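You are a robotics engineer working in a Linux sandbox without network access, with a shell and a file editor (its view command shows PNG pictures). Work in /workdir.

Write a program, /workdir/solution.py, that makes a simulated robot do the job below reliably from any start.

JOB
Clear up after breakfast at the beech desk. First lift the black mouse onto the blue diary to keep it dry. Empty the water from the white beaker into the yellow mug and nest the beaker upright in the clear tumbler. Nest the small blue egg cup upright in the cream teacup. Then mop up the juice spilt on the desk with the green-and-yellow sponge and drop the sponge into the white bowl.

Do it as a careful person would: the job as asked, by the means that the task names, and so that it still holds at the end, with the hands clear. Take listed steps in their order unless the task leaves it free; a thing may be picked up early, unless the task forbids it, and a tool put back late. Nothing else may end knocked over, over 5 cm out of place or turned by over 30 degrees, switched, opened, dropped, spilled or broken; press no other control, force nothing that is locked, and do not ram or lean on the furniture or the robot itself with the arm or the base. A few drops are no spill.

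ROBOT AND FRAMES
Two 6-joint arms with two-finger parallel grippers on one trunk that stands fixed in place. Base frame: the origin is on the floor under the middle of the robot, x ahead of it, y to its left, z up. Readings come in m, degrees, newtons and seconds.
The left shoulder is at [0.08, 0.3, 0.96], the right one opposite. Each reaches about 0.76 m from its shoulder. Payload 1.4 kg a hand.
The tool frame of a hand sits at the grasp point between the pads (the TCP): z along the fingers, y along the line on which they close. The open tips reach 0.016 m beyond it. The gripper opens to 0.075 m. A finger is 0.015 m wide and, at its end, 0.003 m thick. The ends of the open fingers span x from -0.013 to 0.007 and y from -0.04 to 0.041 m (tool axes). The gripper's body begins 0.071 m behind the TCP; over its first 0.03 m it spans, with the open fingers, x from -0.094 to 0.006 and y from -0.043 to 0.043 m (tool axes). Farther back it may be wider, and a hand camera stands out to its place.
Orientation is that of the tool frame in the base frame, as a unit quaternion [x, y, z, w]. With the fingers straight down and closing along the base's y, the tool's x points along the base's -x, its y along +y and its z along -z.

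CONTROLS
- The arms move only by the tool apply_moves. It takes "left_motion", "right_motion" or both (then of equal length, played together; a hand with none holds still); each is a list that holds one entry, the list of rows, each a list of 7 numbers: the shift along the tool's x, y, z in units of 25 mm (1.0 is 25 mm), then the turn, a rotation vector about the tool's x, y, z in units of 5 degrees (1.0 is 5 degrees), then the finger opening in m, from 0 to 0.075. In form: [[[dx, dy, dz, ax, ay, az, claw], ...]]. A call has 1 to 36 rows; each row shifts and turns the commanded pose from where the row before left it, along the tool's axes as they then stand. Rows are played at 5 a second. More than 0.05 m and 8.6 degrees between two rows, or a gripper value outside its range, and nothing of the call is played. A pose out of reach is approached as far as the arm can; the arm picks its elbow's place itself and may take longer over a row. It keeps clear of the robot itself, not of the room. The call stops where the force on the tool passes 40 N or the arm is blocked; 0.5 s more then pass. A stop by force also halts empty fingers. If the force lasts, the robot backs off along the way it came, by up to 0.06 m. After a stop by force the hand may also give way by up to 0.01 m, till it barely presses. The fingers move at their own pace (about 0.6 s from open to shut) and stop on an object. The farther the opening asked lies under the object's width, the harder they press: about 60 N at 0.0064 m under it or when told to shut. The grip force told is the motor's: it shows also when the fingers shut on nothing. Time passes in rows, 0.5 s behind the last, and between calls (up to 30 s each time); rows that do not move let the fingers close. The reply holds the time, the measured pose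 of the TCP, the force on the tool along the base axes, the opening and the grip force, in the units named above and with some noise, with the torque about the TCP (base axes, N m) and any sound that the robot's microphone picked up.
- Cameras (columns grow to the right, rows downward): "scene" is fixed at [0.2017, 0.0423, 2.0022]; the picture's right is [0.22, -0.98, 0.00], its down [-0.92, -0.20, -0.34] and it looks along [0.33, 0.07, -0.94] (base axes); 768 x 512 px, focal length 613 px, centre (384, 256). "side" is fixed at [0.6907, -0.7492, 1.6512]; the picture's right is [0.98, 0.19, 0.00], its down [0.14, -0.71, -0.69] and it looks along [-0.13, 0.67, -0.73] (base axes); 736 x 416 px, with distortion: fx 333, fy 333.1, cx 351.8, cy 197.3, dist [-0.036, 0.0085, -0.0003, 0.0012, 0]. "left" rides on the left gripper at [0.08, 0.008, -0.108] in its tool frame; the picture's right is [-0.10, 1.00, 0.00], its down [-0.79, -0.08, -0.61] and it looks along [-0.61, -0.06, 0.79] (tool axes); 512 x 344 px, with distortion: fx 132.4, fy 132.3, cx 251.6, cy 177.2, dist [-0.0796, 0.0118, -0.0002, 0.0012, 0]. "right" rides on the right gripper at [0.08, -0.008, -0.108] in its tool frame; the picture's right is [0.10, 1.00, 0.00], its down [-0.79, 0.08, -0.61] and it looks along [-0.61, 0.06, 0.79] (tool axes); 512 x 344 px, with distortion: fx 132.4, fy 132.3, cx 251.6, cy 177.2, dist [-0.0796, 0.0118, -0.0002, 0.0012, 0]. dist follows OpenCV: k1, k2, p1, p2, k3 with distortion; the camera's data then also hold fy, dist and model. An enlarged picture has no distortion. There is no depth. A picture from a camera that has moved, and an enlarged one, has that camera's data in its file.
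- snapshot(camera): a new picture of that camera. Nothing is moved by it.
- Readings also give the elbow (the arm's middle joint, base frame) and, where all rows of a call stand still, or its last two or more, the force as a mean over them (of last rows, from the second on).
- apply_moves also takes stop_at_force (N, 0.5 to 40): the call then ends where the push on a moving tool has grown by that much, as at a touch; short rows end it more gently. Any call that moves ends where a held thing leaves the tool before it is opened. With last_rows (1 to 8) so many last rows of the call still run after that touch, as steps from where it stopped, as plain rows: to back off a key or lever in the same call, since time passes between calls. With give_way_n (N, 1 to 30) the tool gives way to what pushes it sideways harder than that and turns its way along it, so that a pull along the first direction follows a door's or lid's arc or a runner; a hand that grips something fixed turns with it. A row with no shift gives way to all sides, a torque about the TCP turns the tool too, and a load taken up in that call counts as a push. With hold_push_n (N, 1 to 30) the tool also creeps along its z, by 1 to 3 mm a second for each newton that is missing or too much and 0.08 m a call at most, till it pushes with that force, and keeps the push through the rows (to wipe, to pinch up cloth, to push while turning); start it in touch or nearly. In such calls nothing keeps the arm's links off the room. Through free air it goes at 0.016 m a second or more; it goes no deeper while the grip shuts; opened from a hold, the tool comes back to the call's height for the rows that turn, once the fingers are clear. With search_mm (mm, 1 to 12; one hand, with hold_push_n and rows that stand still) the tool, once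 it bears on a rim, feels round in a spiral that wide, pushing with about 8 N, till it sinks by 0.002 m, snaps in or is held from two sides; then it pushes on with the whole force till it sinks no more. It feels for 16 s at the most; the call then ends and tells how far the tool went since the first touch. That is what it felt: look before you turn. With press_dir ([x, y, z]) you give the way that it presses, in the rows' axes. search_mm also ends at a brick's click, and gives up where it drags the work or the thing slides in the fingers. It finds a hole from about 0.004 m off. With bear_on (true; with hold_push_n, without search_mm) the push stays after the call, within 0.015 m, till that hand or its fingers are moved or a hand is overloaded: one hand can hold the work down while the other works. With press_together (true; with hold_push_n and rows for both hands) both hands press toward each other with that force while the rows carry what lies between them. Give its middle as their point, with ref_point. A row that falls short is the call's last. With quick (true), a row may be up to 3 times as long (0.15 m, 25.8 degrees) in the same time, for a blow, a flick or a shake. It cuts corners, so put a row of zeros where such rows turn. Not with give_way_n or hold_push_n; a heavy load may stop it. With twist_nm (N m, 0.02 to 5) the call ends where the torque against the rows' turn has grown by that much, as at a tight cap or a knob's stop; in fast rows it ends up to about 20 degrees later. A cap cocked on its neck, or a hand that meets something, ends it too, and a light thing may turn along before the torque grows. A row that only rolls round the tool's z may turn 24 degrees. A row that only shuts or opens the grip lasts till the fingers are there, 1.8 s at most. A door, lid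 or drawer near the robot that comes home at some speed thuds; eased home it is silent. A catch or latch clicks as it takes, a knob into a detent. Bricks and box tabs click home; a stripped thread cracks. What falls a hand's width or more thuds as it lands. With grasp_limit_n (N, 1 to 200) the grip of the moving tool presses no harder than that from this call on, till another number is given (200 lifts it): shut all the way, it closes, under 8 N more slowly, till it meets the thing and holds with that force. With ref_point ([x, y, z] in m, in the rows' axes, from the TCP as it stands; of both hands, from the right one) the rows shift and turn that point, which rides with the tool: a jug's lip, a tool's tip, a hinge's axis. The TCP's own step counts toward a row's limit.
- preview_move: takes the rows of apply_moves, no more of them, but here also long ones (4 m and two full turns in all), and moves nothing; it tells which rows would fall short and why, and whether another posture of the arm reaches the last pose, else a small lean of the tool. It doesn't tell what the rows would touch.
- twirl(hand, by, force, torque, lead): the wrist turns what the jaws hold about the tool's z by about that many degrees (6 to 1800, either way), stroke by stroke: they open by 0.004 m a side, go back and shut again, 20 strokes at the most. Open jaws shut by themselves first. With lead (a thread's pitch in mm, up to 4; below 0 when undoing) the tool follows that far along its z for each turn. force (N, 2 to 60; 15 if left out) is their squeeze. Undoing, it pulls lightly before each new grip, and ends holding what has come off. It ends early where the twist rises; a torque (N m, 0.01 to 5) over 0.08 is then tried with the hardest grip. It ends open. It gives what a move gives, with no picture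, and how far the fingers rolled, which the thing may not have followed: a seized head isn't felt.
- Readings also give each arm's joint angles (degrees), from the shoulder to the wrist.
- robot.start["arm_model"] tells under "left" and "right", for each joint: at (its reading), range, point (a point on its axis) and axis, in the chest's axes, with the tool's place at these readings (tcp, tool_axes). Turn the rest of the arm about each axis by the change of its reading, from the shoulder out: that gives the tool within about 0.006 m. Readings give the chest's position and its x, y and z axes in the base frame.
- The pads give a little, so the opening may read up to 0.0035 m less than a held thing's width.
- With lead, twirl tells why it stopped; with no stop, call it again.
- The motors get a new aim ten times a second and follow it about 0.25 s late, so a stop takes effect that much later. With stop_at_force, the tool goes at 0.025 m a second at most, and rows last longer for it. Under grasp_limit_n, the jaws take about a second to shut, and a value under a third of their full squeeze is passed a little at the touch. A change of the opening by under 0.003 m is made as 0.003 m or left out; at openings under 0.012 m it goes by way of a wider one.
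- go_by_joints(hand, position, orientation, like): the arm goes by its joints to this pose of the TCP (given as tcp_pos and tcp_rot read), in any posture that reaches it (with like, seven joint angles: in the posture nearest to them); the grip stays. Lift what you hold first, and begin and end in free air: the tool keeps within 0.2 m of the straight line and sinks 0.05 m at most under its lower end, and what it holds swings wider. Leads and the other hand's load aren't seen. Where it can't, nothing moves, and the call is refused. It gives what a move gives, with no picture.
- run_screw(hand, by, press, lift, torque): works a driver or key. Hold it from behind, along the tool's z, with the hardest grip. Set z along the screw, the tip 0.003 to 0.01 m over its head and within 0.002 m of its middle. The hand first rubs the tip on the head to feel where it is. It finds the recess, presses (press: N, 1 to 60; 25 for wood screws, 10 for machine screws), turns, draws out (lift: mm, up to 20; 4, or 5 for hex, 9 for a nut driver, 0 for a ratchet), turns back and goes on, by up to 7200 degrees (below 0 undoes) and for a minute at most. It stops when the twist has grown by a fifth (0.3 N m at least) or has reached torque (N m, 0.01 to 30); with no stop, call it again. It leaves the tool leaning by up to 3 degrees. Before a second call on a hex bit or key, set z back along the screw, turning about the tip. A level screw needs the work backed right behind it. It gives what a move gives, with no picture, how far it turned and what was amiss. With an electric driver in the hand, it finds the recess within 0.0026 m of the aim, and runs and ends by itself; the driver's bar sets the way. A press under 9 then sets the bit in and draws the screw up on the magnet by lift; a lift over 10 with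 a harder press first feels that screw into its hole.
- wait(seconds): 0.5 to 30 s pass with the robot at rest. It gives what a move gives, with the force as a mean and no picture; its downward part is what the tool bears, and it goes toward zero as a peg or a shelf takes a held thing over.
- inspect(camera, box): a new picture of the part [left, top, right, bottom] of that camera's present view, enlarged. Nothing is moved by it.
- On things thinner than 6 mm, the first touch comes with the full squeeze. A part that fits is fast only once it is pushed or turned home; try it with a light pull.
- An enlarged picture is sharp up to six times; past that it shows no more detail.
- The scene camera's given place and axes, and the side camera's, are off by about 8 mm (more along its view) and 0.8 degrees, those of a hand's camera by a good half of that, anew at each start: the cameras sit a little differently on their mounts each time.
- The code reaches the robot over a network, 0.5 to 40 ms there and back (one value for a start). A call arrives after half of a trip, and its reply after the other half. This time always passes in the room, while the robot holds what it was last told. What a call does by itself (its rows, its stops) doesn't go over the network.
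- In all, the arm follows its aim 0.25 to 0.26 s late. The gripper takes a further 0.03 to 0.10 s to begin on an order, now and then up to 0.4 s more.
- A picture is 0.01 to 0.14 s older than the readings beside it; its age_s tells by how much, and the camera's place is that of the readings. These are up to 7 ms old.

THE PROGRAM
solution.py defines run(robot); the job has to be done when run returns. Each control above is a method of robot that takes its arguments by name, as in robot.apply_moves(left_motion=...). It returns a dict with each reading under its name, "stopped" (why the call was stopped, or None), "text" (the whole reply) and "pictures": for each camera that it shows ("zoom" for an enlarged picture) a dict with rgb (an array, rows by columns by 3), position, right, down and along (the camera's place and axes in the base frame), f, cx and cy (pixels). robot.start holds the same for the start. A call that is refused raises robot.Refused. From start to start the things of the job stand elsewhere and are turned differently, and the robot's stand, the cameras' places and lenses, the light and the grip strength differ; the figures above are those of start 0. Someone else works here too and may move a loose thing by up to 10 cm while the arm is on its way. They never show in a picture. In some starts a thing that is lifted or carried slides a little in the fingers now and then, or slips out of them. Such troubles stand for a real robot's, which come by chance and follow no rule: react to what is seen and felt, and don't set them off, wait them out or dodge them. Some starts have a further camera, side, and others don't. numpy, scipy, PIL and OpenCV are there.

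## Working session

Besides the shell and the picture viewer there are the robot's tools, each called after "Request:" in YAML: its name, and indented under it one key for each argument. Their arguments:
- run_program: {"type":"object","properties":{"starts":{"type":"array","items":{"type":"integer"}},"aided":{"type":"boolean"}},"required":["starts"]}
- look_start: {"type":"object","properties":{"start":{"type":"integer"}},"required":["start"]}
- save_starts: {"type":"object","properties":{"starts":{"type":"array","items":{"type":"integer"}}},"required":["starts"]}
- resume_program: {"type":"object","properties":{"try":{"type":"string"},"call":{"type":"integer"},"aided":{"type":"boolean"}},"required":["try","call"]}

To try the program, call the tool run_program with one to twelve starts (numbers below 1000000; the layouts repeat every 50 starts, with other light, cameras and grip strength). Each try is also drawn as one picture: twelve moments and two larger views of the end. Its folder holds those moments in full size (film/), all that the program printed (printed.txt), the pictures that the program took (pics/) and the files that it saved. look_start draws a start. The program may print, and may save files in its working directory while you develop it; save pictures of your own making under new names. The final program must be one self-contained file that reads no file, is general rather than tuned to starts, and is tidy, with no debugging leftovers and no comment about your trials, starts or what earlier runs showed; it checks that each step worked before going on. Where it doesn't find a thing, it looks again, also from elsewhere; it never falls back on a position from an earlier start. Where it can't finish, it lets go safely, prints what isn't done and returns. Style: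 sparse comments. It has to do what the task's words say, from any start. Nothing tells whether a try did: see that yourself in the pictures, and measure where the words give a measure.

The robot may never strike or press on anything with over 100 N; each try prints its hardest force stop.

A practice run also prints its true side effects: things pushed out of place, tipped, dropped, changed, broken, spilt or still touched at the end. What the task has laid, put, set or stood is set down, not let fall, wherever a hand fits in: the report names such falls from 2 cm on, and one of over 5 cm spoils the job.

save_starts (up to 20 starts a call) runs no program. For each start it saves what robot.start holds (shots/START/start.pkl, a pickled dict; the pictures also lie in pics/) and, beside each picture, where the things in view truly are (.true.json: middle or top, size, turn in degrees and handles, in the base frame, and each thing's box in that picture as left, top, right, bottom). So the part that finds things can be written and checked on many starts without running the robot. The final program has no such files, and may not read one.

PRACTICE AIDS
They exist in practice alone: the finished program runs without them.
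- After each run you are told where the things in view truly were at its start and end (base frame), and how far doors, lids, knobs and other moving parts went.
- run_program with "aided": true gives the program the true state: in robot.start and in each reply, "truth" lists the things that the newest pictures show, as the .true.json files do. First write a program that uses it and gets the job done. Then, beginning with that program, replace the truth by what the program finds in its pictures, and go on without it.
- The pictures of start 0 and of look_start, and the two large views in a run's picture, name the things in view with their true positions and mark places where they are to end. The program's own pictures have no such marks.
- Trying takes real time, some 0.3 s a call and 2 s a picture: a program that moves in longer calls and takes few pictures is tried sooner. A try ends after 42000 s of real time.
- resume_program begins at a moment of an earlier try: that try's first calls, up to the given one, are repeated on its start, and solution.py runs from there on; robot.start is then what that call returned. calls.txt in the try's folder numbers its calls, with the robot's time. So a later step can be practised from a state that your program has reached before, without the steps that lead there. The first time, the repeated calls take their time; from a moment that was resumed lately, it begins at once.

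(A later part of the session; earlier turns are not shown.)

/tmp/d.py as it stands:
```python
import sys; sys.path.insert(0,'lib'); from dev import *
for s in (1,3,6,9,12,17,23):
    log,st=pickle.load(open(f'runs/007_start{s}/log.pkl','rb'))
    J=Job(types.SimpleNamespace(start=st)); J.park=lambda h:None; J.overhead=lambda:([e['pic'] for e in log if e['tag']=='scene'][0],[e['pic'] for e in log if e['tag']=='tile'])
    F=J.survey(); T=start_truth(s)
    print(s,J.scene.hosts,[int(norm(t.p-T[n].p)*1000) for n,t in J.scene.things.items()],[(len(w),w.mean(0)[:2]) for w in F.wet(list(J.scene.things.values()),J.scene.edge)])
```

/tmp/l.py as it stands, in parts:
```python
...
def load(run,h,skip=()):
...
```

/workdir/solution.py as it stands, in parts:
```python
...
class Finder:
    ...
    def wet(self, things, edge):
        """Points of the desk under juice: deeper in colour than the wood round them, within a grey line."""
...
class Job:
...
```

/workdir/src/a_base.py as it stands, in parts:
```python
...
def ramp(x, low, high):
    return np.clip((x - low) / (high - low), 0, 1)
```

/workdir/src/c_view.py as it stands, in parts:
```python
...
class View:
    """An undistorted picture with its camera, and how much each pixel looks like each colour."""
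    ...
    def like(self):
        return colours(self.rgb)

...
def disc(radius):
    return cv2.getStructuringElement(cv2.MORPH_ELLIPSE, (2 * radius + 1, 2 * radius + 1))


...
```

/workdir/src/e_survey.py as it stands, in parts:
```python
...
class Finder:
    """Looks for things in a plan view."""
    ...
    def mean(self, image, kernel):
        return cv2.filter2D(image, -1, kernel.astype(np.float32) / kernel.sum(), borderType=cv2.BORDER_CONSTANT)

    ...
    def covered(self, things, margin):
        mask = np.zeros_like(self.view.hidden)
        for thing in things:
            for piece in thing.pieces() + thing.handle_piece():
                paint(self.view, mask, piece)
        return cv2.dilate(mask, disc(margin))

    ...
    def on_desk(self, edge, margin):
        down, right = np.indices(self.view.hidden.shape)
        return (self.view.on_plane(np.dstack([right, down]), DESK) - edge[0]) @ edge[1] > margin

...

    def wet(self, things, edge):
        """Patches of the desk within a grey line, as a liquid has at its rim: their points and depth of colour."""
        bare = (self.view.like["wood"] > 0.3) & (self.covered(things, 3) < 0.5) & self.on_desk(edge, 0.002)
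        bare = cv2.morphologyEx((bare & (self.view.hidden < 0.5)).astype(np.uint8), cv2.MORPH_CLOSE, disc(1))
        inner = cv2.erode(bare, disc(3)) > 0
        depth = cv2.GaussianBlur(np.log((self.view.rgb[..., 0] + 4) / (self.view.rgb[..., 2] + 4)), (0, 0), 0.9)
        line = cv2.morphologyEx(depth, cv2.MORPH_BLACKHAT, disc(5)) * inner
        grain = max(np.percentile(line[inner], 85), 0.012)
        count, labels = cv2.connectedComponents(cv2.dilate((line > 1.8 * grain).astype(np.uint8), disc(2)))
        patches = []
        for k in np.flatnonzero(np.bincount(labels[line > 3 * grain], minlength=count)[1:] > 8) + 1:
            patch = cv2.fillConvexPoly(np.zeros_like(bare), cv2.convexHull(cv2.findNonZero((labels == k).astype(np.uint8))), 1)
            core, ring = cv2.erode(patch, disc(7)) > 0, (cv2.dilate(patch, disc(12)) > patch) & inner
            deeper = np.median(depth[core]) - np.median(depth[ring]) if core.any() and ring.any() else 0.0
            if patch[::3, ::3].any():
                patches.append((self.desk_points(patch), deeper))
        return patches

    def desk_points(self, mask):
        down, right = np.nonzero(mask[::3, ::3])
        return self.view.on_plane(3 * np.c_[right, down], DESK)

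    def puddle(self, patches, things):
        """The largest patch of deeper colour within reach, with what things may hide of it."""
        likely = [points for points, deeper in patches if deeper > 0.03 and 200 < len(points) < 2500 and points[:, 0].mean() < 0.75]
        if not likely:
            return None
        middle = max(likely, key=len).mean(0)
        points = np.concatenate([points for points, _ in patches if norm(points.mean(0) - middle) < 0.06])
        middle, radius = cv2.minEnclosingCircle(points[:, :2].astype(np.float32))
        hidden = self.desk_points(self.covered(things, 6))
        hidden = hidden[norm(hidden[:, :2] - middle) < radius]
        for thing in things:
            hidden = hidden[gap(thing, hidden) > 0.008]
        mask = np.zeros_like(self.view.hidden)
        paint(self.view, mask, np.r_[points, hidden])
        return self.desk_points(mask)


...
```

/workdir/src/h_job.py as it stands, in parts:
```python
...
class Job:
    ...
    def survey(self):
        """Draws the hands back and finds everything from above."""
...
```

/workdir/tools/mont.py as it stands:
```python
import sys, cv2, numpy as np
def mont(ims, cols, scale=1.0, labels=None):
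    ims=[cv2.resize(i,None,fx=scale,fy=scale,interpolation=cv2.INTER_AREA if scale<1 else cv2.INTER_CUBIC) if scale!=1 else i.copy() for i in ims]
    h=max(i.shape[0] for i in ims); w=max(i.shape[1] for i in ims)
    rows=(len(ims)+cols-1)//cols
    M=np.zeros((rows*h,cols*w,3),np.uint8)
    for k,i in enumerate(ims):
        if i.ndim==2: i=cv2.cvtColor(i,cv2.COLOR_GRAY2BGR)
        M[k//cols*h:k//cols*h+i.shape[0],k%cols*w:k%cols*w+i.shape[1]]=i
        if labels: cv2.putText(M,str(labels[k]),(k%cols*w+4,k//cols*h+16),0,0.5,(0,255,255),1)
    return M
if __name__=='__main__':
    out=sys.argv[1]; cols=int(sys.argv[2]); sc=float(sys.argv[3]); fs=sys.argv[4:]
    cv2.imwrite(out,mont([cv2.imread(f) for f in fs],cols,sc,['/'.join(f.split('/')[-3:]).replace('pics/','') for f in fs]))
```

View /workdir/view/a.png

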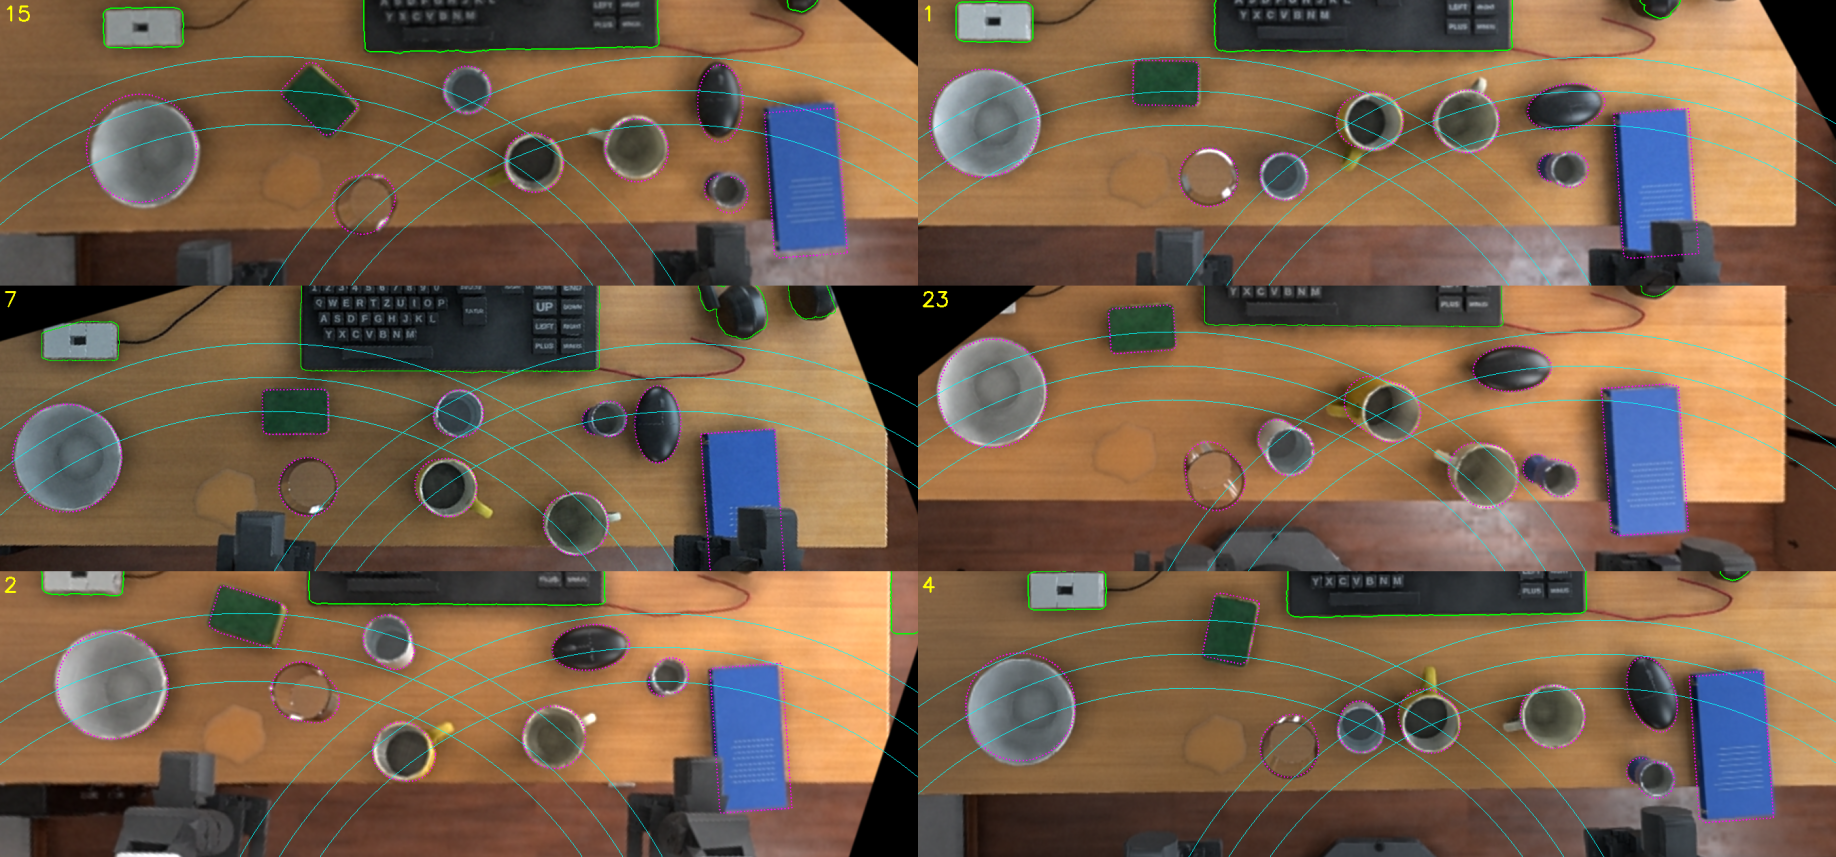

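```bash
cd /workdir && export OMP_NUM_THREADS=1 && cat > /tmp/m2.py <<'E'
import sys,time; sys.path.insert(0,'/workdir/lib')
from dev import *
for s in (1,3,6,9,12,17,23):
    log,st=pickle.load(open(f'runs/007_start{s}/log.pkl','rb'))
    J=Job(types.SimpleNamespace(start=st)); J.park=lambda h:None; J.overhead=lambda:[View(e['pic']) for e in log if e['tag'] in('scene','tile')]
    J.survey(); F=Finder(J.scene.view); print(s,J.wet.mean(0),len(J.wet),[(np.round(p.mean(0)[:2]*1000).astype(int).tolist(),len(p),round(float(d),3)) for p,d in F.wet(list(J.scene.things.values()),J.scene.edge) if len(p)>200])
E
python3 /tmp/m2.py
```

```text
1 [0.577 0.364 0.79 ] 829 [([874, 382], 274, -0.02), ([869, -472], 375, 0.219), ([586, -566], 1703, 0.01), ([577, 364], 829, 0.058)]
3 [0.527 0.267 0.79 ] 820 [([546, -711], 4325, 0.01), ([561, -804], 204, -0.018), ([527, 267], 819, 0.077)]
6 [ 0.58  -0.627  0.79 ] 4534 [([895, 758], 221, -0.038), ([875, 216], 217, 0.092), ([833, -690], 212, -0.087), ([859, 447], 245, -0.039), ([562, -658], 2417, 0.038), ([515, 274], 830, 0.081)]
9 [0.524 0.218 0.79 ] 839 [([879, 800], 279, -0.12), ([813, -622], 240, 0.288), ([775, -529], 223, -0.032), ([536, -743], 1029, 0.007), ([524, 218], 838, 0.078)]
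12 [0.536 0.245 0.79 ] 813 [([856, 240], 1291, 0.011), ([880, -356], 231, 0.021), ([873, 690], 233, 0.038), ([535, 247], 770, 0.078)]
17 [0.565 0.356 0.79 ] 846 [([565, 356], 845, 0.069)]
23 [0.593 0.384 0.79 ] 838 [([874, 435], 272, -0.02), ([871, -459], 247, 0.396), ([665, -550], 4069, 0.002), ([593, 384], 836, 0.071)]
```

```bash
cd /workdir && export OMP_NUM_THREADS=1 && python3 - <<'E'
import sys; sys.path.insert(0,'/workdir/lib'); from ed import *
e='src/e_survey.py'
rep(e,'''            deeper = np.median(depth[core]) - np.median(depth[ring]) if core.any() and ring.any() else 0.0
            if patch[::3, ::3].any():
                patches.append((self.desk_points(patch), deeper))
''','''            rim, likeness = (cv2.erode(patch, disc(3)) < patch) & inner, 0.0
            if core.any() and ring.any() and rim.any():
                lined = np.mean(labels[rim] > 0) - 2 * np.mean(labels[cv2.erode(patch, disc(11)) > 0].tolist() or [1] > np.array(0))
                likeness = lined * ramp(np.median(depth[core]) - np.median(depth[ring]), 0.01, 0.05)
            if patch[::3, ::3].any():
                patches.append((self.desk_points(patch), likeness))
''')
sub(e,'    def wet(self','    def desk_points','''    def wet(self, things, edge):
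        """Patches of the desk within a grey line, as a liquid has at its rim: their points, and how like a puddle each is."""
        bare = (self.view.like["wood"] > 0.3) & (self.covered(things, 3) < 0.5) & self.on_desk(edge, 0.002)
        bare = cv2.morphologyEx((bare & (self.view.hidden < 0.5)).astype(np.uint8), cv2.MORPH_CLOSE, disc(1))
        inner = cv2.erode(bare, disc(3)) > 0
        if not inner.any():
            return []
        depth = cv2.GaussianBlur(np.log((self.view.rgb[..., 0] + 4) / (self.view.rgb[..., 2] + 4)), (0, 0), 0.9)
        line = cv2.morphologyEx(depth, cv2.MORPH_BLACKHAT, disc(5)) * inner
        grain = max(np.percentile(line[inner], 85), 0.012)
        count, labels = cv2.connectedComponents(cv2.dilate((line > 1.8 * grain).astype(np.uint8), disc(2)))
        patches = []
        for k in np.flatnonzero(np.bincount(labels[line > 3 * grain], minlength=count)[1:] > 8) + 1:
            hull = cv2.convexHull(cv2.findNonZero((labels == k).astype(np.uint8)))
            patch, likeness = cv2.fillConvexPoly(np.zeros_like(bare), hull, 1), 0.0
            inward = cv2.distanceTransform(patch, cv2.DIST_L2, 3)
            rim, core = inner & (inward > 1) & (inward < 5), inner & (inward > 12)
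            around = inner & (cv2.dilate(patch, np.ones((21, 21))) > patch)
            if rim.any() and core.any() and around.any():
                lined = np.mean(labels[rim] > 0) - 2 * np.mean(labels[core] > 0)
                likeness = lined * ramp(np.median(depth[core]) - np.median(depth[around]), 0.01, 0.05)
            patches.append((self.desk_points(patch), likeness))
        return patches

''')
sub(e,'    def puddle(self','        points = np.concatenate([points for points, _ in patches','''    def puddle(self, patches, things):
        """The patch that is most like a puddle, with what things may hide of it."""
        scores = [likeness * min(len(points), 700) * (points[:, 0].mean() < 0.78) for points, likeness in patches]
        if max(scores, default=0) < 100:
            return None
        middle = patches[np.argmax(scores)][0].mean(0)
''')
E
python3 /tmp/m2.py; python3 /tmp/m.py
```

```text
1 [0.577 0.364 0.79 ] 829 [([874, 382], 274, -0.0), ([869, -472], 375, -1.272), ([586, -566], 1703, 0.044), ([577, 364], 829, 0.697)]
3 [0.527 0.267 0.79 ] 820 [([546, -711], 4325, -0.0), ([561, -804], 204, -0.0), ([527, 267], 819, 0.889)]
6 [0.514 0.274 0.79 ] 831 [([895, 758], 221, -0.0), ([875, 216], 217, -1.063), ([833, -690], 212, 0.0), ([859, 447], 245, -0.0), ([562, -658], 2417, 0.252), ([515, 274], 830, 0.938)]
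9 [0.524 0.218 0.79 ] 839 [([879, 800], 279, -0.0), ([813, -622], 240, -0.921), ([775, -529], 223, -1.284), ([536, -743], 1029, -0.0), ([524, 218], 838, 0.803)]
12 [0.536 0.245 0.79 ] 813 [([856, 240], 1291, -0.057), ([880, -356], 231, -0.343), ([873, 690], 233, -0.513), ([535, 247], 770, 0.879)]
17 [0.565 0.356 0.79 ] 846 [([565, 356], 845, 0.795)]
23 [0.593 0.384 0.79 ] 838 [([874, 435], 272, -1.461), ([871, -459], 247, -1.207), ([665, -550], 4069, -0.0), ([593, 384], 836, 0.86)]
[(-20, -8), (-10, 3), (0, 13), (10, 24), (20, 35), (30, 45), (40, 44), (50, 34), (60, 24), (70, 14)]
1 829 yaw -59.99999999999999 3 1.0s
3 820 yaw 0.0 3 1.1s
6 831 yaw 0.0 3 0.9s
9 839 yaw -14.999999999999996 3 1.0s
12 813 yaw -45.000000000000014 3 1.0s
17 846 yaw -30.00000000000003 3 0.8s
23 838 yaw -30.00000000000003 3 0.7s
```

View /workdir/view/a.png

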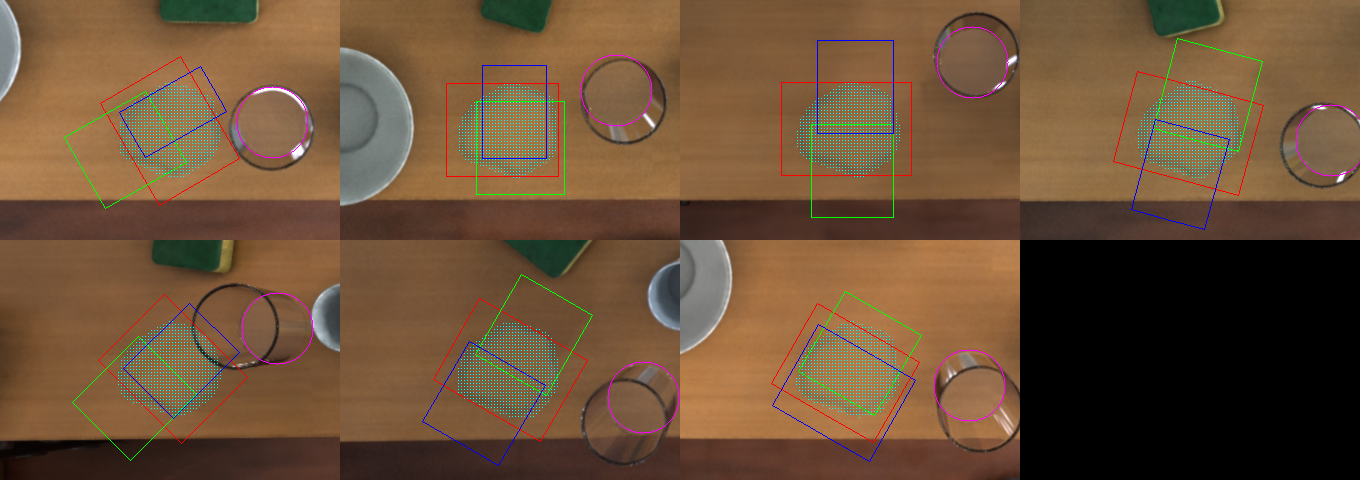

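```bash
cd /workdir; wc -l src/*.py; cat src/a_base.py src/b_shapes.py src/c_view.py
```

```text
   63 src/a_base.py
  111 src/b_shapes.py
  296 src/c_view.py
  118 src/d_arm.py
  262 src/e_survey.py
  271 src/f_hand.py
  240 src/g_plan.py
  469 src/h_job.py
 1830 total
"""Clears the breakfast desk: mouse onto diary, water into mug, cups nested, juice mopped up."""
import contextlib
import copy
import functools
import itertools

import cv2
import numpy as np
from scipy.spatial.transform import Rotation

DESK = 0.79
UP = np.array([0.0, 0.0, 1.0])


class Trouble(Exception):
    """A step did not work out and cannot go on as planned."""


class Hopeless(Trouble):
    """A step that is not worth another try."""


def unit(v):
    v = np.asarray(v, float)
    return v / (np.linalg.norm(v, axis=-1, keepdims=True) + 1e-12)


def norm(v):
    return np.linalg.norm(v, axis=-1)


def turn(vector):
    return Rotation.from_rotvec(vector).as_matrix()


def turn_of(matrix):
    return Rotation.from_matrix(matrix).as_rotvec()


def about(axis, degrees):
    a, i, j = np.radians(degrees), (axis + 1) % 3, (axis + 2) % 3
    R = np.zeros(np.shape(a) + (3, 3))
    R[..., axis, axis] = 1
    R[..., i, i] = R[..., j, j] = np.cos(a)
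    R[..., j, i], R[..., i, j] = np.sin(a), -np.sin(a)
    return R


def level(degrees):
    a = np.radians(degrees)
    return np.stack([np.cos(a), np.sin(a), 0 * a], -1)


def bearing(v):
    return float(np.degrees(np.arctan2(v[1], v[0])))


def wrap(degrees, period=360):
    return (degrees + period / 2) % period - period / 2


def ramp(x, low, high):
    return np.clip((x - low) / (high - low), 0, 1)


# ---------------------------------------------------------------- the things

def lathe(profile, n=72):
    ring = level(np.arange(n) * 360 / n)
    return np.concatenate([ring * r + UP * z for r, z in profile])


def slab(length, width, low, high, corner=0.0):
    arcs = [level(np.linspace(a, a + 90, 5)) * corner
            + np.sign(level(a + 45.0)) * [length / 2 - corner, width / 2 - corner, 0]
            for a in (0, 90, 180, 270)]
    edge = np.concatenate([np.r_[arc, np.linspace(arc[-1], after[0], 12)[1:-1]]
                           for arc, after in zip(arcs, arcs[1:] + arcs[:1])])
    return np.concatenate([edge + UP * z for z in (low, high)])


def pebble(length, width, middle, half_height):
    a = np.radians(np.linspace(-60, 88, 17))
    return lathe(zip(np.cos(a), middle + half_height * np.sin(a))) * [length / 2, width / 2, 1]


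def fingertip(side):
    levels = [(0.016, -0.002, 0.0018), (0.015, -0.006, 0.0025), (0.012, -0.0102, 0.0032), (0.006, -0.0165, 0.0042),
              (0.0, -0.021, 0.0052), (-0.008, -0.027, 0.007)]
    return np.array([point for z, far, thick in levels
                     for point in ([0.0045, 0, z], [0.0045, side * thick, z], [far, 0, z])])


PROFILES = {
    "beaker": [[(0.0268, 0.0), (0.0278, 0.003), (0.0322, 0.089), (0.0315, 0.09)]],
    "mug": [[(0.0355, 0.0), (0.0385, 0.006), (0.0395, 0.094), (0.0383, 0.095)]],
    "tumbler": [[(0.034, 0.0), (0.0398, 0.092)]],
    "egg cup": [[(0.012, 0.024), (0.018, 0.03), (0.0228, 0.04), (0.0248, 0.061), (0.0244, 0.062)],
                [(0.0208, 0.0), (0.02, 0.003), (0.0093, 0.012)]],
    "teacup": [[(0.0222, 0.0), (0.0315, 0.012), (0.0398, 0.028), (0.0424, 0.045), (0.0438, 0.061), (0.0428, 0.062)]],
    "bowl": [[(0.036, 0.0), (0.053, 0.016), (0.0655, 0.035), (0.0728, 0.052), (0.075, 0.067), (0.0738, 0.068)]],
}
PIECES = {name: [lathe(p) for p in parts] for name, parts in PROFILES.items()}
PIECES["mouse"] = [pebble(0.112, 0.065, 0.02, 0.019)]
PIECES["diary"] = [slab(0.21, 0.0992, 0.0, 0.02, 0.001)]
PIECES["sponge"] = [slab(0.093, 0.063, 0.0, 0.032, 0.007)]
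PIECES["spot"] = [np.zeros((1, 3))]
PIECES["finger-"], PIECES["finger+"] = [fingertip(-1)], [fingertip(1)]
TUMBLER_RIM = 0.0385
WALL = 0.003
HANDLE = {"mug": 0.078, "teacup": 0.07}
HUE = {"beaker": "white", "mug": "yellow", "tumbler": None, "egg cup": "blue", "teacup": "white", "bowl": "white",
       "mouse": "black", "diary": "blue", "sponge": "green", "finger-": "black", "finger+": "black"}
COLOUR = {**HUE, "mug": "yellow cup", "egg cup": "blue cup", "sponge": "foam"}


class Thing:
    """A thing's pose: the middle of its foot, and its axes."""

    def __init__(self, name, p, R=None):
        self.name = name
        self.p = np.array(p, float)
        self.R = np.eye(3) if R is None else np.array(R)
        self.height = max(piece[:, 2].max() for piece in PIECES[name])
        self.radius = max(norm(piece[:, :2]).max() for piece in PIECES[name])
        self.handle = None

    @property
    def yaw(self):
        return bearing(self.R[:, 0])

    @property
    def top(self):
        return self.p + self.R[:, 2] * self.height

    def pieces(self):
        return [piece @ self.R.T + self.p for piece in PIECES[self.name]]

    def handle_piece(self):
        if self.handle is None:
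            return []
        corners = [[x, y, z] for x in (0.03, HANDLE[self.name]) for y in (-0.007, 0.007) for z in (0.015, self.height - 0.005)]
        return [corners @ about(2, self.handle).T + self.p]

    def moved(self, p=None, R=None, handle=True):
        twin = Thing(self.name, self.p if p is None else p, self.R if R is None else R)
        twin.handle = self.handle if handle else None
        return twin


def outside(*excess):
    """Distance from a block, given how far a point lies beyond each pair of its faces."""
    excess = np.stack(np.broadcast_arrays(*excess))
    return np.sqrt(np.sum(np.maximum(excess, 0) ** 2, 0)) + np.minimum(excess.max(0), 0)


def gap(thing, points, hollow=False):
    """How far the points are from a standing thing."""
    x, y, z = np.moveaxis((points - thing.p) @ thing.R, -1, 0)
    above = z - thing.height
    if thing.name not in PROFILES:
        a, b = PIECES[thing.name][0].max(0)[:2]
        if thing.name != "mouse":
            return outside(np.abs(x) - a, np.abs(y) - b, above)
        k = np.hypot(x / a, y / b)
        return outside(k * (k - 1) / (np.hypot(x / a ** 2, y / b ** 2) + 1e-9), above)
    radii, heights = np.array(PROFILES[thing.name][0]).T
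    beyond = np.hypot(x, y) - (thing.radius if thing.name == "egg cup" else np.interp(z, heights, radii))
    distance = outside(np.abs(beyond + WALL / 2) - WALL / 2 if hollow else beyond, above)
    if thing.handle is not None:
        x, y, _ = np.moveaxis((points - thing.p) @ about(2, thing.handle), -1, 0)
        reach = (HANDLE[thing.name] - thing.radius) / 2
        distance = np.minimum(distance, outside(np.abs(x - thing.radius - reach) - reach, np.abs(y) - 0.007, above + 0.005))
    return distance


# ---------------------------------------------------------------- pictures

class View:
    """An undistorted picture with its camera, and how much each pixel looks like each colour."""

    def __init__(self, picture):
        self.raw = picture["rgb"].astype(np.float32)
        self.rgb = cv2.GaussianBlur(self.raw, (0, 0), 0.7)
        self.size = np.array(self.rgb.shape[1::-1])
        self.f = float(picture["f"])
        self.centre = np.array([picture["cx"], picture["cy"]], float) - 0.5
        self.p = np.array(picture["position"], float)
        self.R = Rotation.from_matrix(np.array([picture[k] for k in ("right", "down", "along")]).T).as_matrix()
        self.hidden = np.zeros(self.rgb.shape[:2], np.float32)

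    def like(self):
        return colours(self.rgb)

    def project(self, points):
        c = (points - self.p) @ self.R
        return c[..., :2] / np.maximum(c[..., 2:], 1e-3) * self.f + self.centre

    def depth(self, points):
        return (points - self.p) @ self.R[:, 2]

    def rays(self, uv):
        xy = (np.asarray(uv, float) - self.centre) / self.f
        return np.concatenate([xy, np.ones_like(xy[..., :1])], -1) @ self.R.T

    def on_plane(self, uv, z):
        rays = self.rays(uv)
        return self.p + rays * (z - self.p[2]) / rays[..., 2:]

    def within(self, uv, margin=0):
        return np.all((uv >= margin) & (uv <= self.size - 1 - margin), -1)

    def shift(self, by, rotation, pivot):
        self.p = pivot + rotation @ (self.p - pivot) + by
        self.R = rotation @ self.R


def sample(image, uv, outside=None):
    flat = np.ascontiguousarray(uv.reshape(-1, uv.shape[-2], 2) if uv.ndim > 2 else uv[None], np.float32)
    border = cv2.BORDER_REPLICATE if outside is None else cv2.BORDER_CONSTANT
    got = cv2.remap(image, flat, None, cv2.INTER_LINEAR, borderMode=border, borderValue=outside or 0)
    return got.reshape(uv.shape[:-1] + image.shape[2:])


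def disc(radius):
    return cv2.getStructuringElement(cv2.MORPH_ELLIPSE, (2 * radius + 1, 2 * radius + 1))


def colours(rgb):
    hue, sat, val = cv2.split(cv2.cvtColor(rgb / 255, cv2.COLOR_RGB2HSV))

    def band(low, high, soft):
        return ramp(hue, low - soft, low) * ramp(hue, high + soft, high)

    like = {
        "wood": band(22, 37, 5) * ramp(sat, 0.3, 0.42) * ramp(val, 0.1, 0.18),
        "yellow": band(45, 65, 5) * ramp(sat, 0.35, 0.55) * ramp(val, 0.08, 0.15),
        "blue": band(210, 245, 12) * ramp(sat, 0.25, 0.42) * ramp(val, 0.08, 0.16),
        "green": band(95, 170, 20) * ramp(sat, 0.22, 0.4) * ramp(val, 0.04, 0.09),
        "white": ramp(sat, 0.42, 0.28) * ramp(val, 0.14, 0.24),
    }
    like["foam"] = np.maximum(like["green"], like["yellow"])
    like["yellow cup"] = np.maximum(like["yellow"], 0.5 * like["white"])
    like["blue cup"] = np.maximum(like["blue"], 0.5 * like["white"])
    like["black"] = ramp(val, 0.36, 0.22) * np.maximum(ramp(sat, 0.5, 0.35), ramp(val, 0.16, 0.1))
    return {k: v.astype(np.float32) for k, v in like.items()}


def hull_of(view, points):
    points = points[view.depth(points) > 0.01]
    if len(points) < 6:
        return None
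    uv = view.project(points)
    order = cv2.convexHull(uv.astype(np.float32), returnPoints=False)[:, 0]
    return (points[order], uv[order]) if len(order) > 2 else None


def paint(view, mask, points):
    hull = hull_of(view, points)
    if hull:
        cv2.fillConvexPoly(mask, np.round(np.clip(hull[1], -8000, 8000) * 4).astype(np.int32), 1, shift=2)


def outline(view, thing, spacing=5.0):
    """Points on a thing's silhouette within the picture, with their outward normals there."""
    hulls = [h for h in (hull_of(view, piece) for piece in thing.pieces()) if h]
    points, normals = [np.zeros((0, 3))], [np.zeros((0, 2))]
    for k, (X, uv) in enumerate(hulls):
        side = np.roll(uv, -1, 0) - uv
        along = np.r_[0, np.cumsum(norm(side))]
        at = np.arange(0.5, along[-1], max(along[-1] / 600, spacing))
        i = np.searchsorted(along, at) - 1
        t = (at - along[i]) / (along[i + 1] - along[i])
        A, B = X[i], np.roll(X, -1, 0)[i]
        t = (t * view.depth(A) / (t * view.depth(A) + (1 - t) * view.depth(B)))[:, None]
        P = A * (1 - t) + B * t
        keep = view.within(view.project(P), 4) & (view.depth(P) > 0.03)
        if thing.name.startswith("finger"):
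            keep &= P[:, 2] > -0.007
        if len(hulls) == 2:
            other = hulls[1 - k][1].astype(np.float32)
            keep &= np.array([cv2.pointPolygonTest(other, tuple(u), True) < -3 for u in view.project(P).tolist()], bool)
            height = (P - thing.p) @ thing.R[:, 2]
            keep &= np.abs(height - 0.02) > 0.0095
        points.append(P[keep])
        normals.append(unit(side[i][keep][:, ::-1] * [1, -1]))
    return np.concatenate(points), np.concatenate(normals)


def clear_outlines(view, things, only=None):
    """The outlines without what nearer things or the robot hide."""
    mask = view.hidden.copy()
    found = {}
    for thing in sorted(things, key=lambda t: (t.name == "diary", norm((t.p + t.top) / 2 - view.p))):
        for piece in thing.handle_piece():
            paint(view, mask, piece)
        P, n = outline(view, thing) if only in (None, thing.name) else ((), ())
        if len(P):
            uv = view.project(P)
            free = sample(mask, np.stack([uv - 3 * n, uv + 4 * n])).max(0) < 0.5
            if free.sum() > 7:
                found[thing.name] = P[free], n[free]
        if thing.name != "tumbler":
            for piece in thing.pieces():
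                paint(view, mask, piece)
    return found


def edge_offsets(view, uv, normals, colour, reach):
    """How far along each normal the thing's edge lies, and how plain it is."""
    step = max(1.0, reach / 16)
    s = np.arange(-np.ceil(reach / step) - 4, np.ceil(reach / step) + 5) * step
    line = uv[:, None] + normals[:, None] * s[None, :, None]
    sideways = normals[:, None, ::-1] * [1, -1]
    rgb = sum(sample(view.rgb, line + sideways * k) for k in (-1.5, 0, 1.5)) / 3
    change = norm(rgb[:, 2:] - rgb[:, :-2]) / (0.25 * norm(rgb[:, 2:] + rgb[:, :-2]) + 40)
    like = sample(view.like[colour], line)
    inner = (like[:, :-8] + like[:, 1:-7] + like[:, 2:-6]) / 3
    outer = (like[:, 8:] + like[:, 7:-1] + like[:, 6:-2]) / 3
    middle = change[:, 3:-3]
    peak = (middle >= change[:, 2:-4]) & (middle >= change[:, 4:-2])
    plain = np.minimum(middle / 0.2, 1) * (0.25 + 0.75 * inner) * (1 - 0.6 * outer) * peak
    best = np.argmax(plain * np.exp(-0.7 * (s[4:-4] / reach) ** 2) * (1 + 0.2 * middle), 1)
    i = np.arange(len(uv))
    a, b, c = change[i, best + 2], change[i, best + 3], change[i, best + 4]
    fine = np.clip(0.5 * (a - c) / np.minimum(a - 2 * b + c, -1e-6), -0.5, 0.5)
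    return s[best + 4] + fine * step, plain[i, best]


def slopes(view, points, normals):
    """Change of the picture place along the normal for a shift of each point."""
    c = (points - view.p) @ view.R
    g = np.c_[normals, -np.sum(normals * c[:, :2], 1) / c[:, 2]] * view.f / c[:, 2:]
    return g @ view.R.T


def tumbler_lines(view, thing, spacing=5.0):
    """Points on the glass's dark rim, with their normals in the picture."""
    ring = level(np.arange(0, 360, 4.0))
    P = thing.top + ring * TUMBLER_RIM - UP * 0.0008
    uv = view.project(P)
    n = unit((view.project(P + np.cross(UP, ring) * 0.001) - uv)[:, ::-1] * [1, -1])
    keep = view.within(uv, 4) & (view.depth(P) > 0.03)
    if keep.any():
        keep &= sample(view.hidden, uv) < 0.5
    return P[keep], n[keep]


def line_offsets(view, uv, normals, width, reach):
    """How far along each normal a thin line lies, dark or glinting, and how plain it is."""
    half = int(np.clip(round(0.5 * width + 1.5), 2, 8))
    s = np.arange(-np.ceil(reach) - half - 1, np.ceil(reach) + half + 2)
    line = uv[:, None] + normals[:, None] * s[None, :, None]
    sideways = normals[:, None, ::-1] * [1, -1]
    rgb = sum(sample(view.rgb, line + sideways * k) for k in (-1.5, 0, 1.5)) / 3
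    before, here, after = rgb[:, :-2 * half], rgb[:, half:-half], rgb[:, 2 * half:]
    ridge = np.sum((here - before) * (here - after), -1)
    ridge = np.sqrt(np.maximum(ridge, 0)) / (0.25 * norm(before + after) + 40)
    ridge = cv2.GaussianBlur(ridge, (5, 1), 0.3 * half)
    peak = (ridge[:, 1:-1] >= ridge[:, :-2]) & (ridge[:, 1:-1] >= ridge[:, 2:])
    at = s[half + 1:-half - 1]
    best = np.argmax(ridge[:, 1:-1] * peak * np.exp(-0.7 * (at / reach) ** 2), 1)
    i = np.arange(len(uv))
    a, b, c = ridge[i, best], ridge[i, best + 1], ridge[i, best + 2]
    fine = np.clip(0.5 * (a - c) / np.minimum(a - 2 * b + c, -1e-6), -0.5, 0.5)
    return at[best] + fine, np.minimum(b / 0.2, 1) * peak[i, best]


def measure(view, things, reach, only=None):
    """For each thing in sight: outline points, their slopes, edge offsets and plainness."""
    found = {}
    for name, (P, n) in clear_outlines(view, things, only).items():
        if name != "tumbler":
            found[name] = (P, slopes(view, P, n), *edge_offsets(view, view.project(P), n, COLOUR[name], reach))
    for thing in things:
        if thing.name == "tumbler" and only in (None, "tumbler") and view.p[2] > thing.top[2] + 0.3 * norm((view.p - thing.p)[:2]):
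            P, n = tumbler_lines(view, thing)
            if len(P) > 7:
                width = 0.0025 * view.f / view.depth(thing.top)
                found[thing.name] = (P, slopes(view, P, n), *line_offsets(view, view.project(P), n, width, reach))
    return found


def search(view, things, camera, pivot):
    """The shift and turn of the view that best lays the things on their colours."""
    groups = []
    for name, (P, n) in clear_outlines(view, things).items():
        if COLOUR[name]:
            pick = np.linspace(0, len(P) - 1, min(len(P), 36)).astype(int)
            pixel = (n[pick] @ view.R[:, :2].T) * (view.depth(P[pick]) / view.f)[:, None]
            groups.append((COLOUR[name], P[pick], pixel, min(len(P) / 40, 1.0)))
    best = np.zeros(6)
    if not groups:
        return best
    random = np.random.default_rng(0)
    inverse, spread, middle = np.linalg.inv(camera), camera * 1.5, best
    for blur, count in ((7, 1500), (5, 700), (4, 500), (3, 400), (2, 400), (1.5, 300)):
        tries = np.r_[[best, np.zeros(6)], random.multivariate_normal(middle, spread, count)]
        rotations = turn(tries[:, 3:]) @ view.R
        places = pivot + turn(tries[:, 3:]) @ (view.p - pivot) + tries[:, :3]
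        score = -0.012 * np.sum(tries @ inverse * tries, 1)
        maps = {c: cv2.GaussianBlur(view.like[c], (0, 0), blur) for c in {g[0] for g in groups}}
        for colour, P, pixel, weight in groups:
            c = (np.r_[P - pixel * (blur + 1), P + pixel * (blur + 1)] - places[:, None]) @ rotations
            like = sample(maps[colour], c[..., :2] / np.maximum(c[..., 2:], 1e-3) * view.f + view.centre)
            score += weight * (like[:, :len(P)] - like[:, len(P):]).mean(1)
        elite = tries[np.argsort(-score)[:30]]
        best, middle = elite[0], elite[:10].mean(0)
        spread = np.cov(elite.T) + camera * 0.004
    return best


def fit(view, things, loose, camera=None, pivot=None, reaches=(9, 7, 5, 4, 3, 3), start=None, only=None):
    """Moves the view and the things till the outlines lie on the edges.

    loose gives, by name, how far a thing may shift and turn (six spreads); camera is the covariance of
    the view's shift and turn about pivot. Returns each thing's share of matched outline and the
    covariance that is left for the view.
    """
    free = [t for t in things if t.name in loose]
    size = 6 + 6 * len(free)
    prior = np.zeros((size, size))
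    prior[:6, :6] = np.eye(6) * 1e12 if camera is None else np.linalg.inv(camera)
    for k, thing in enumerate(free):
        block = slice(6 + 6 * k, 12 + 6 * k)
        prior[block, block] = np.diag(1 / (np.array(loose[thing.name]) + 1e-6) ** 2)
    pivot = view.p.copy() if pivot is None else np.array(pivot)
    gone, normal, share = np.zeros(size), prior, {}
    if start is not None:
        gone[:6] = start
        view.shift(start[:3], turn(start[3:]), pivot)
        pivot = pivot + start[:3]
    for reach in reaches:
        blocks = []
        for name, (P, g, offset, plain) in measure(view, things, reach, only).items():
            J = np.zeros((len(P), size))
            J[:, :6] = -np.c_[g, np.cross(P - pivot, g)]
            for k, thing in enumerate(free):
                if thing.name == name:
                    J[:, 6 + 6 * k:12 + 6 * k] = np.c_[g, np.cross(P - thing.p, g)]
            spread = np.hypot(0.7, 0.0005 * norm(g))
            blocks.append((name, J, offset, plain, spread))
        step, share = np.zeros(size), {}
        for soften in (1.0, 0.6, 0.4, 0.3):
            normal, pull = prior.copy(), -prior @ gone
            for name, J, offset, plain, spread in blocks:
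                miss = offset - J @ step
                trust = plain / (1 + (miss / np.maximum(soften * reach * 0.6, 1.3 * spread)) ** 2) ** 2
                w = trust * min(1, 25 / len(J)) / np.maximum(spread, 0.15 * reach) ** 2
                normal += J.T @ (J * w[:, None])
                pull += J.T @ (w * offset)
                share[name] = (float(np.mean((np.abs(miss) < 2 * spread) & (plain > 0.2))), len(J))
            step = np.linalg.solve(normal, pull)
        gone += step
        view.shift(step[:3], turn(step[3:6]), pivot)
        pivot = pivot + step[:3]
        for k, thing in enumerate(free):
            thing.p = thing.p + step[6 + 6 * k:9 + 6 * k]
            thing.R = turn(step[9 + 6 * k:12 + 6 * k]) @ thing.R
    return share, np.linalg.inv(normal)[:6, :6]


def agreement(view, things, only=None):
    """For each thing in sight: the share of its outline that lies on an edge of its colour, and the outline's size."""
    found = {}
    for name, (P, g, offset, plain) in measure(view, things, 4, only).items():
        near = np.abs(offset) < 2 * np.hypot(0.7, 0.0005 * norm(g))
        found[name] = float(np.mean(near * ramp(plain, 0.08, 0.35))), len(P)
    return found
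```

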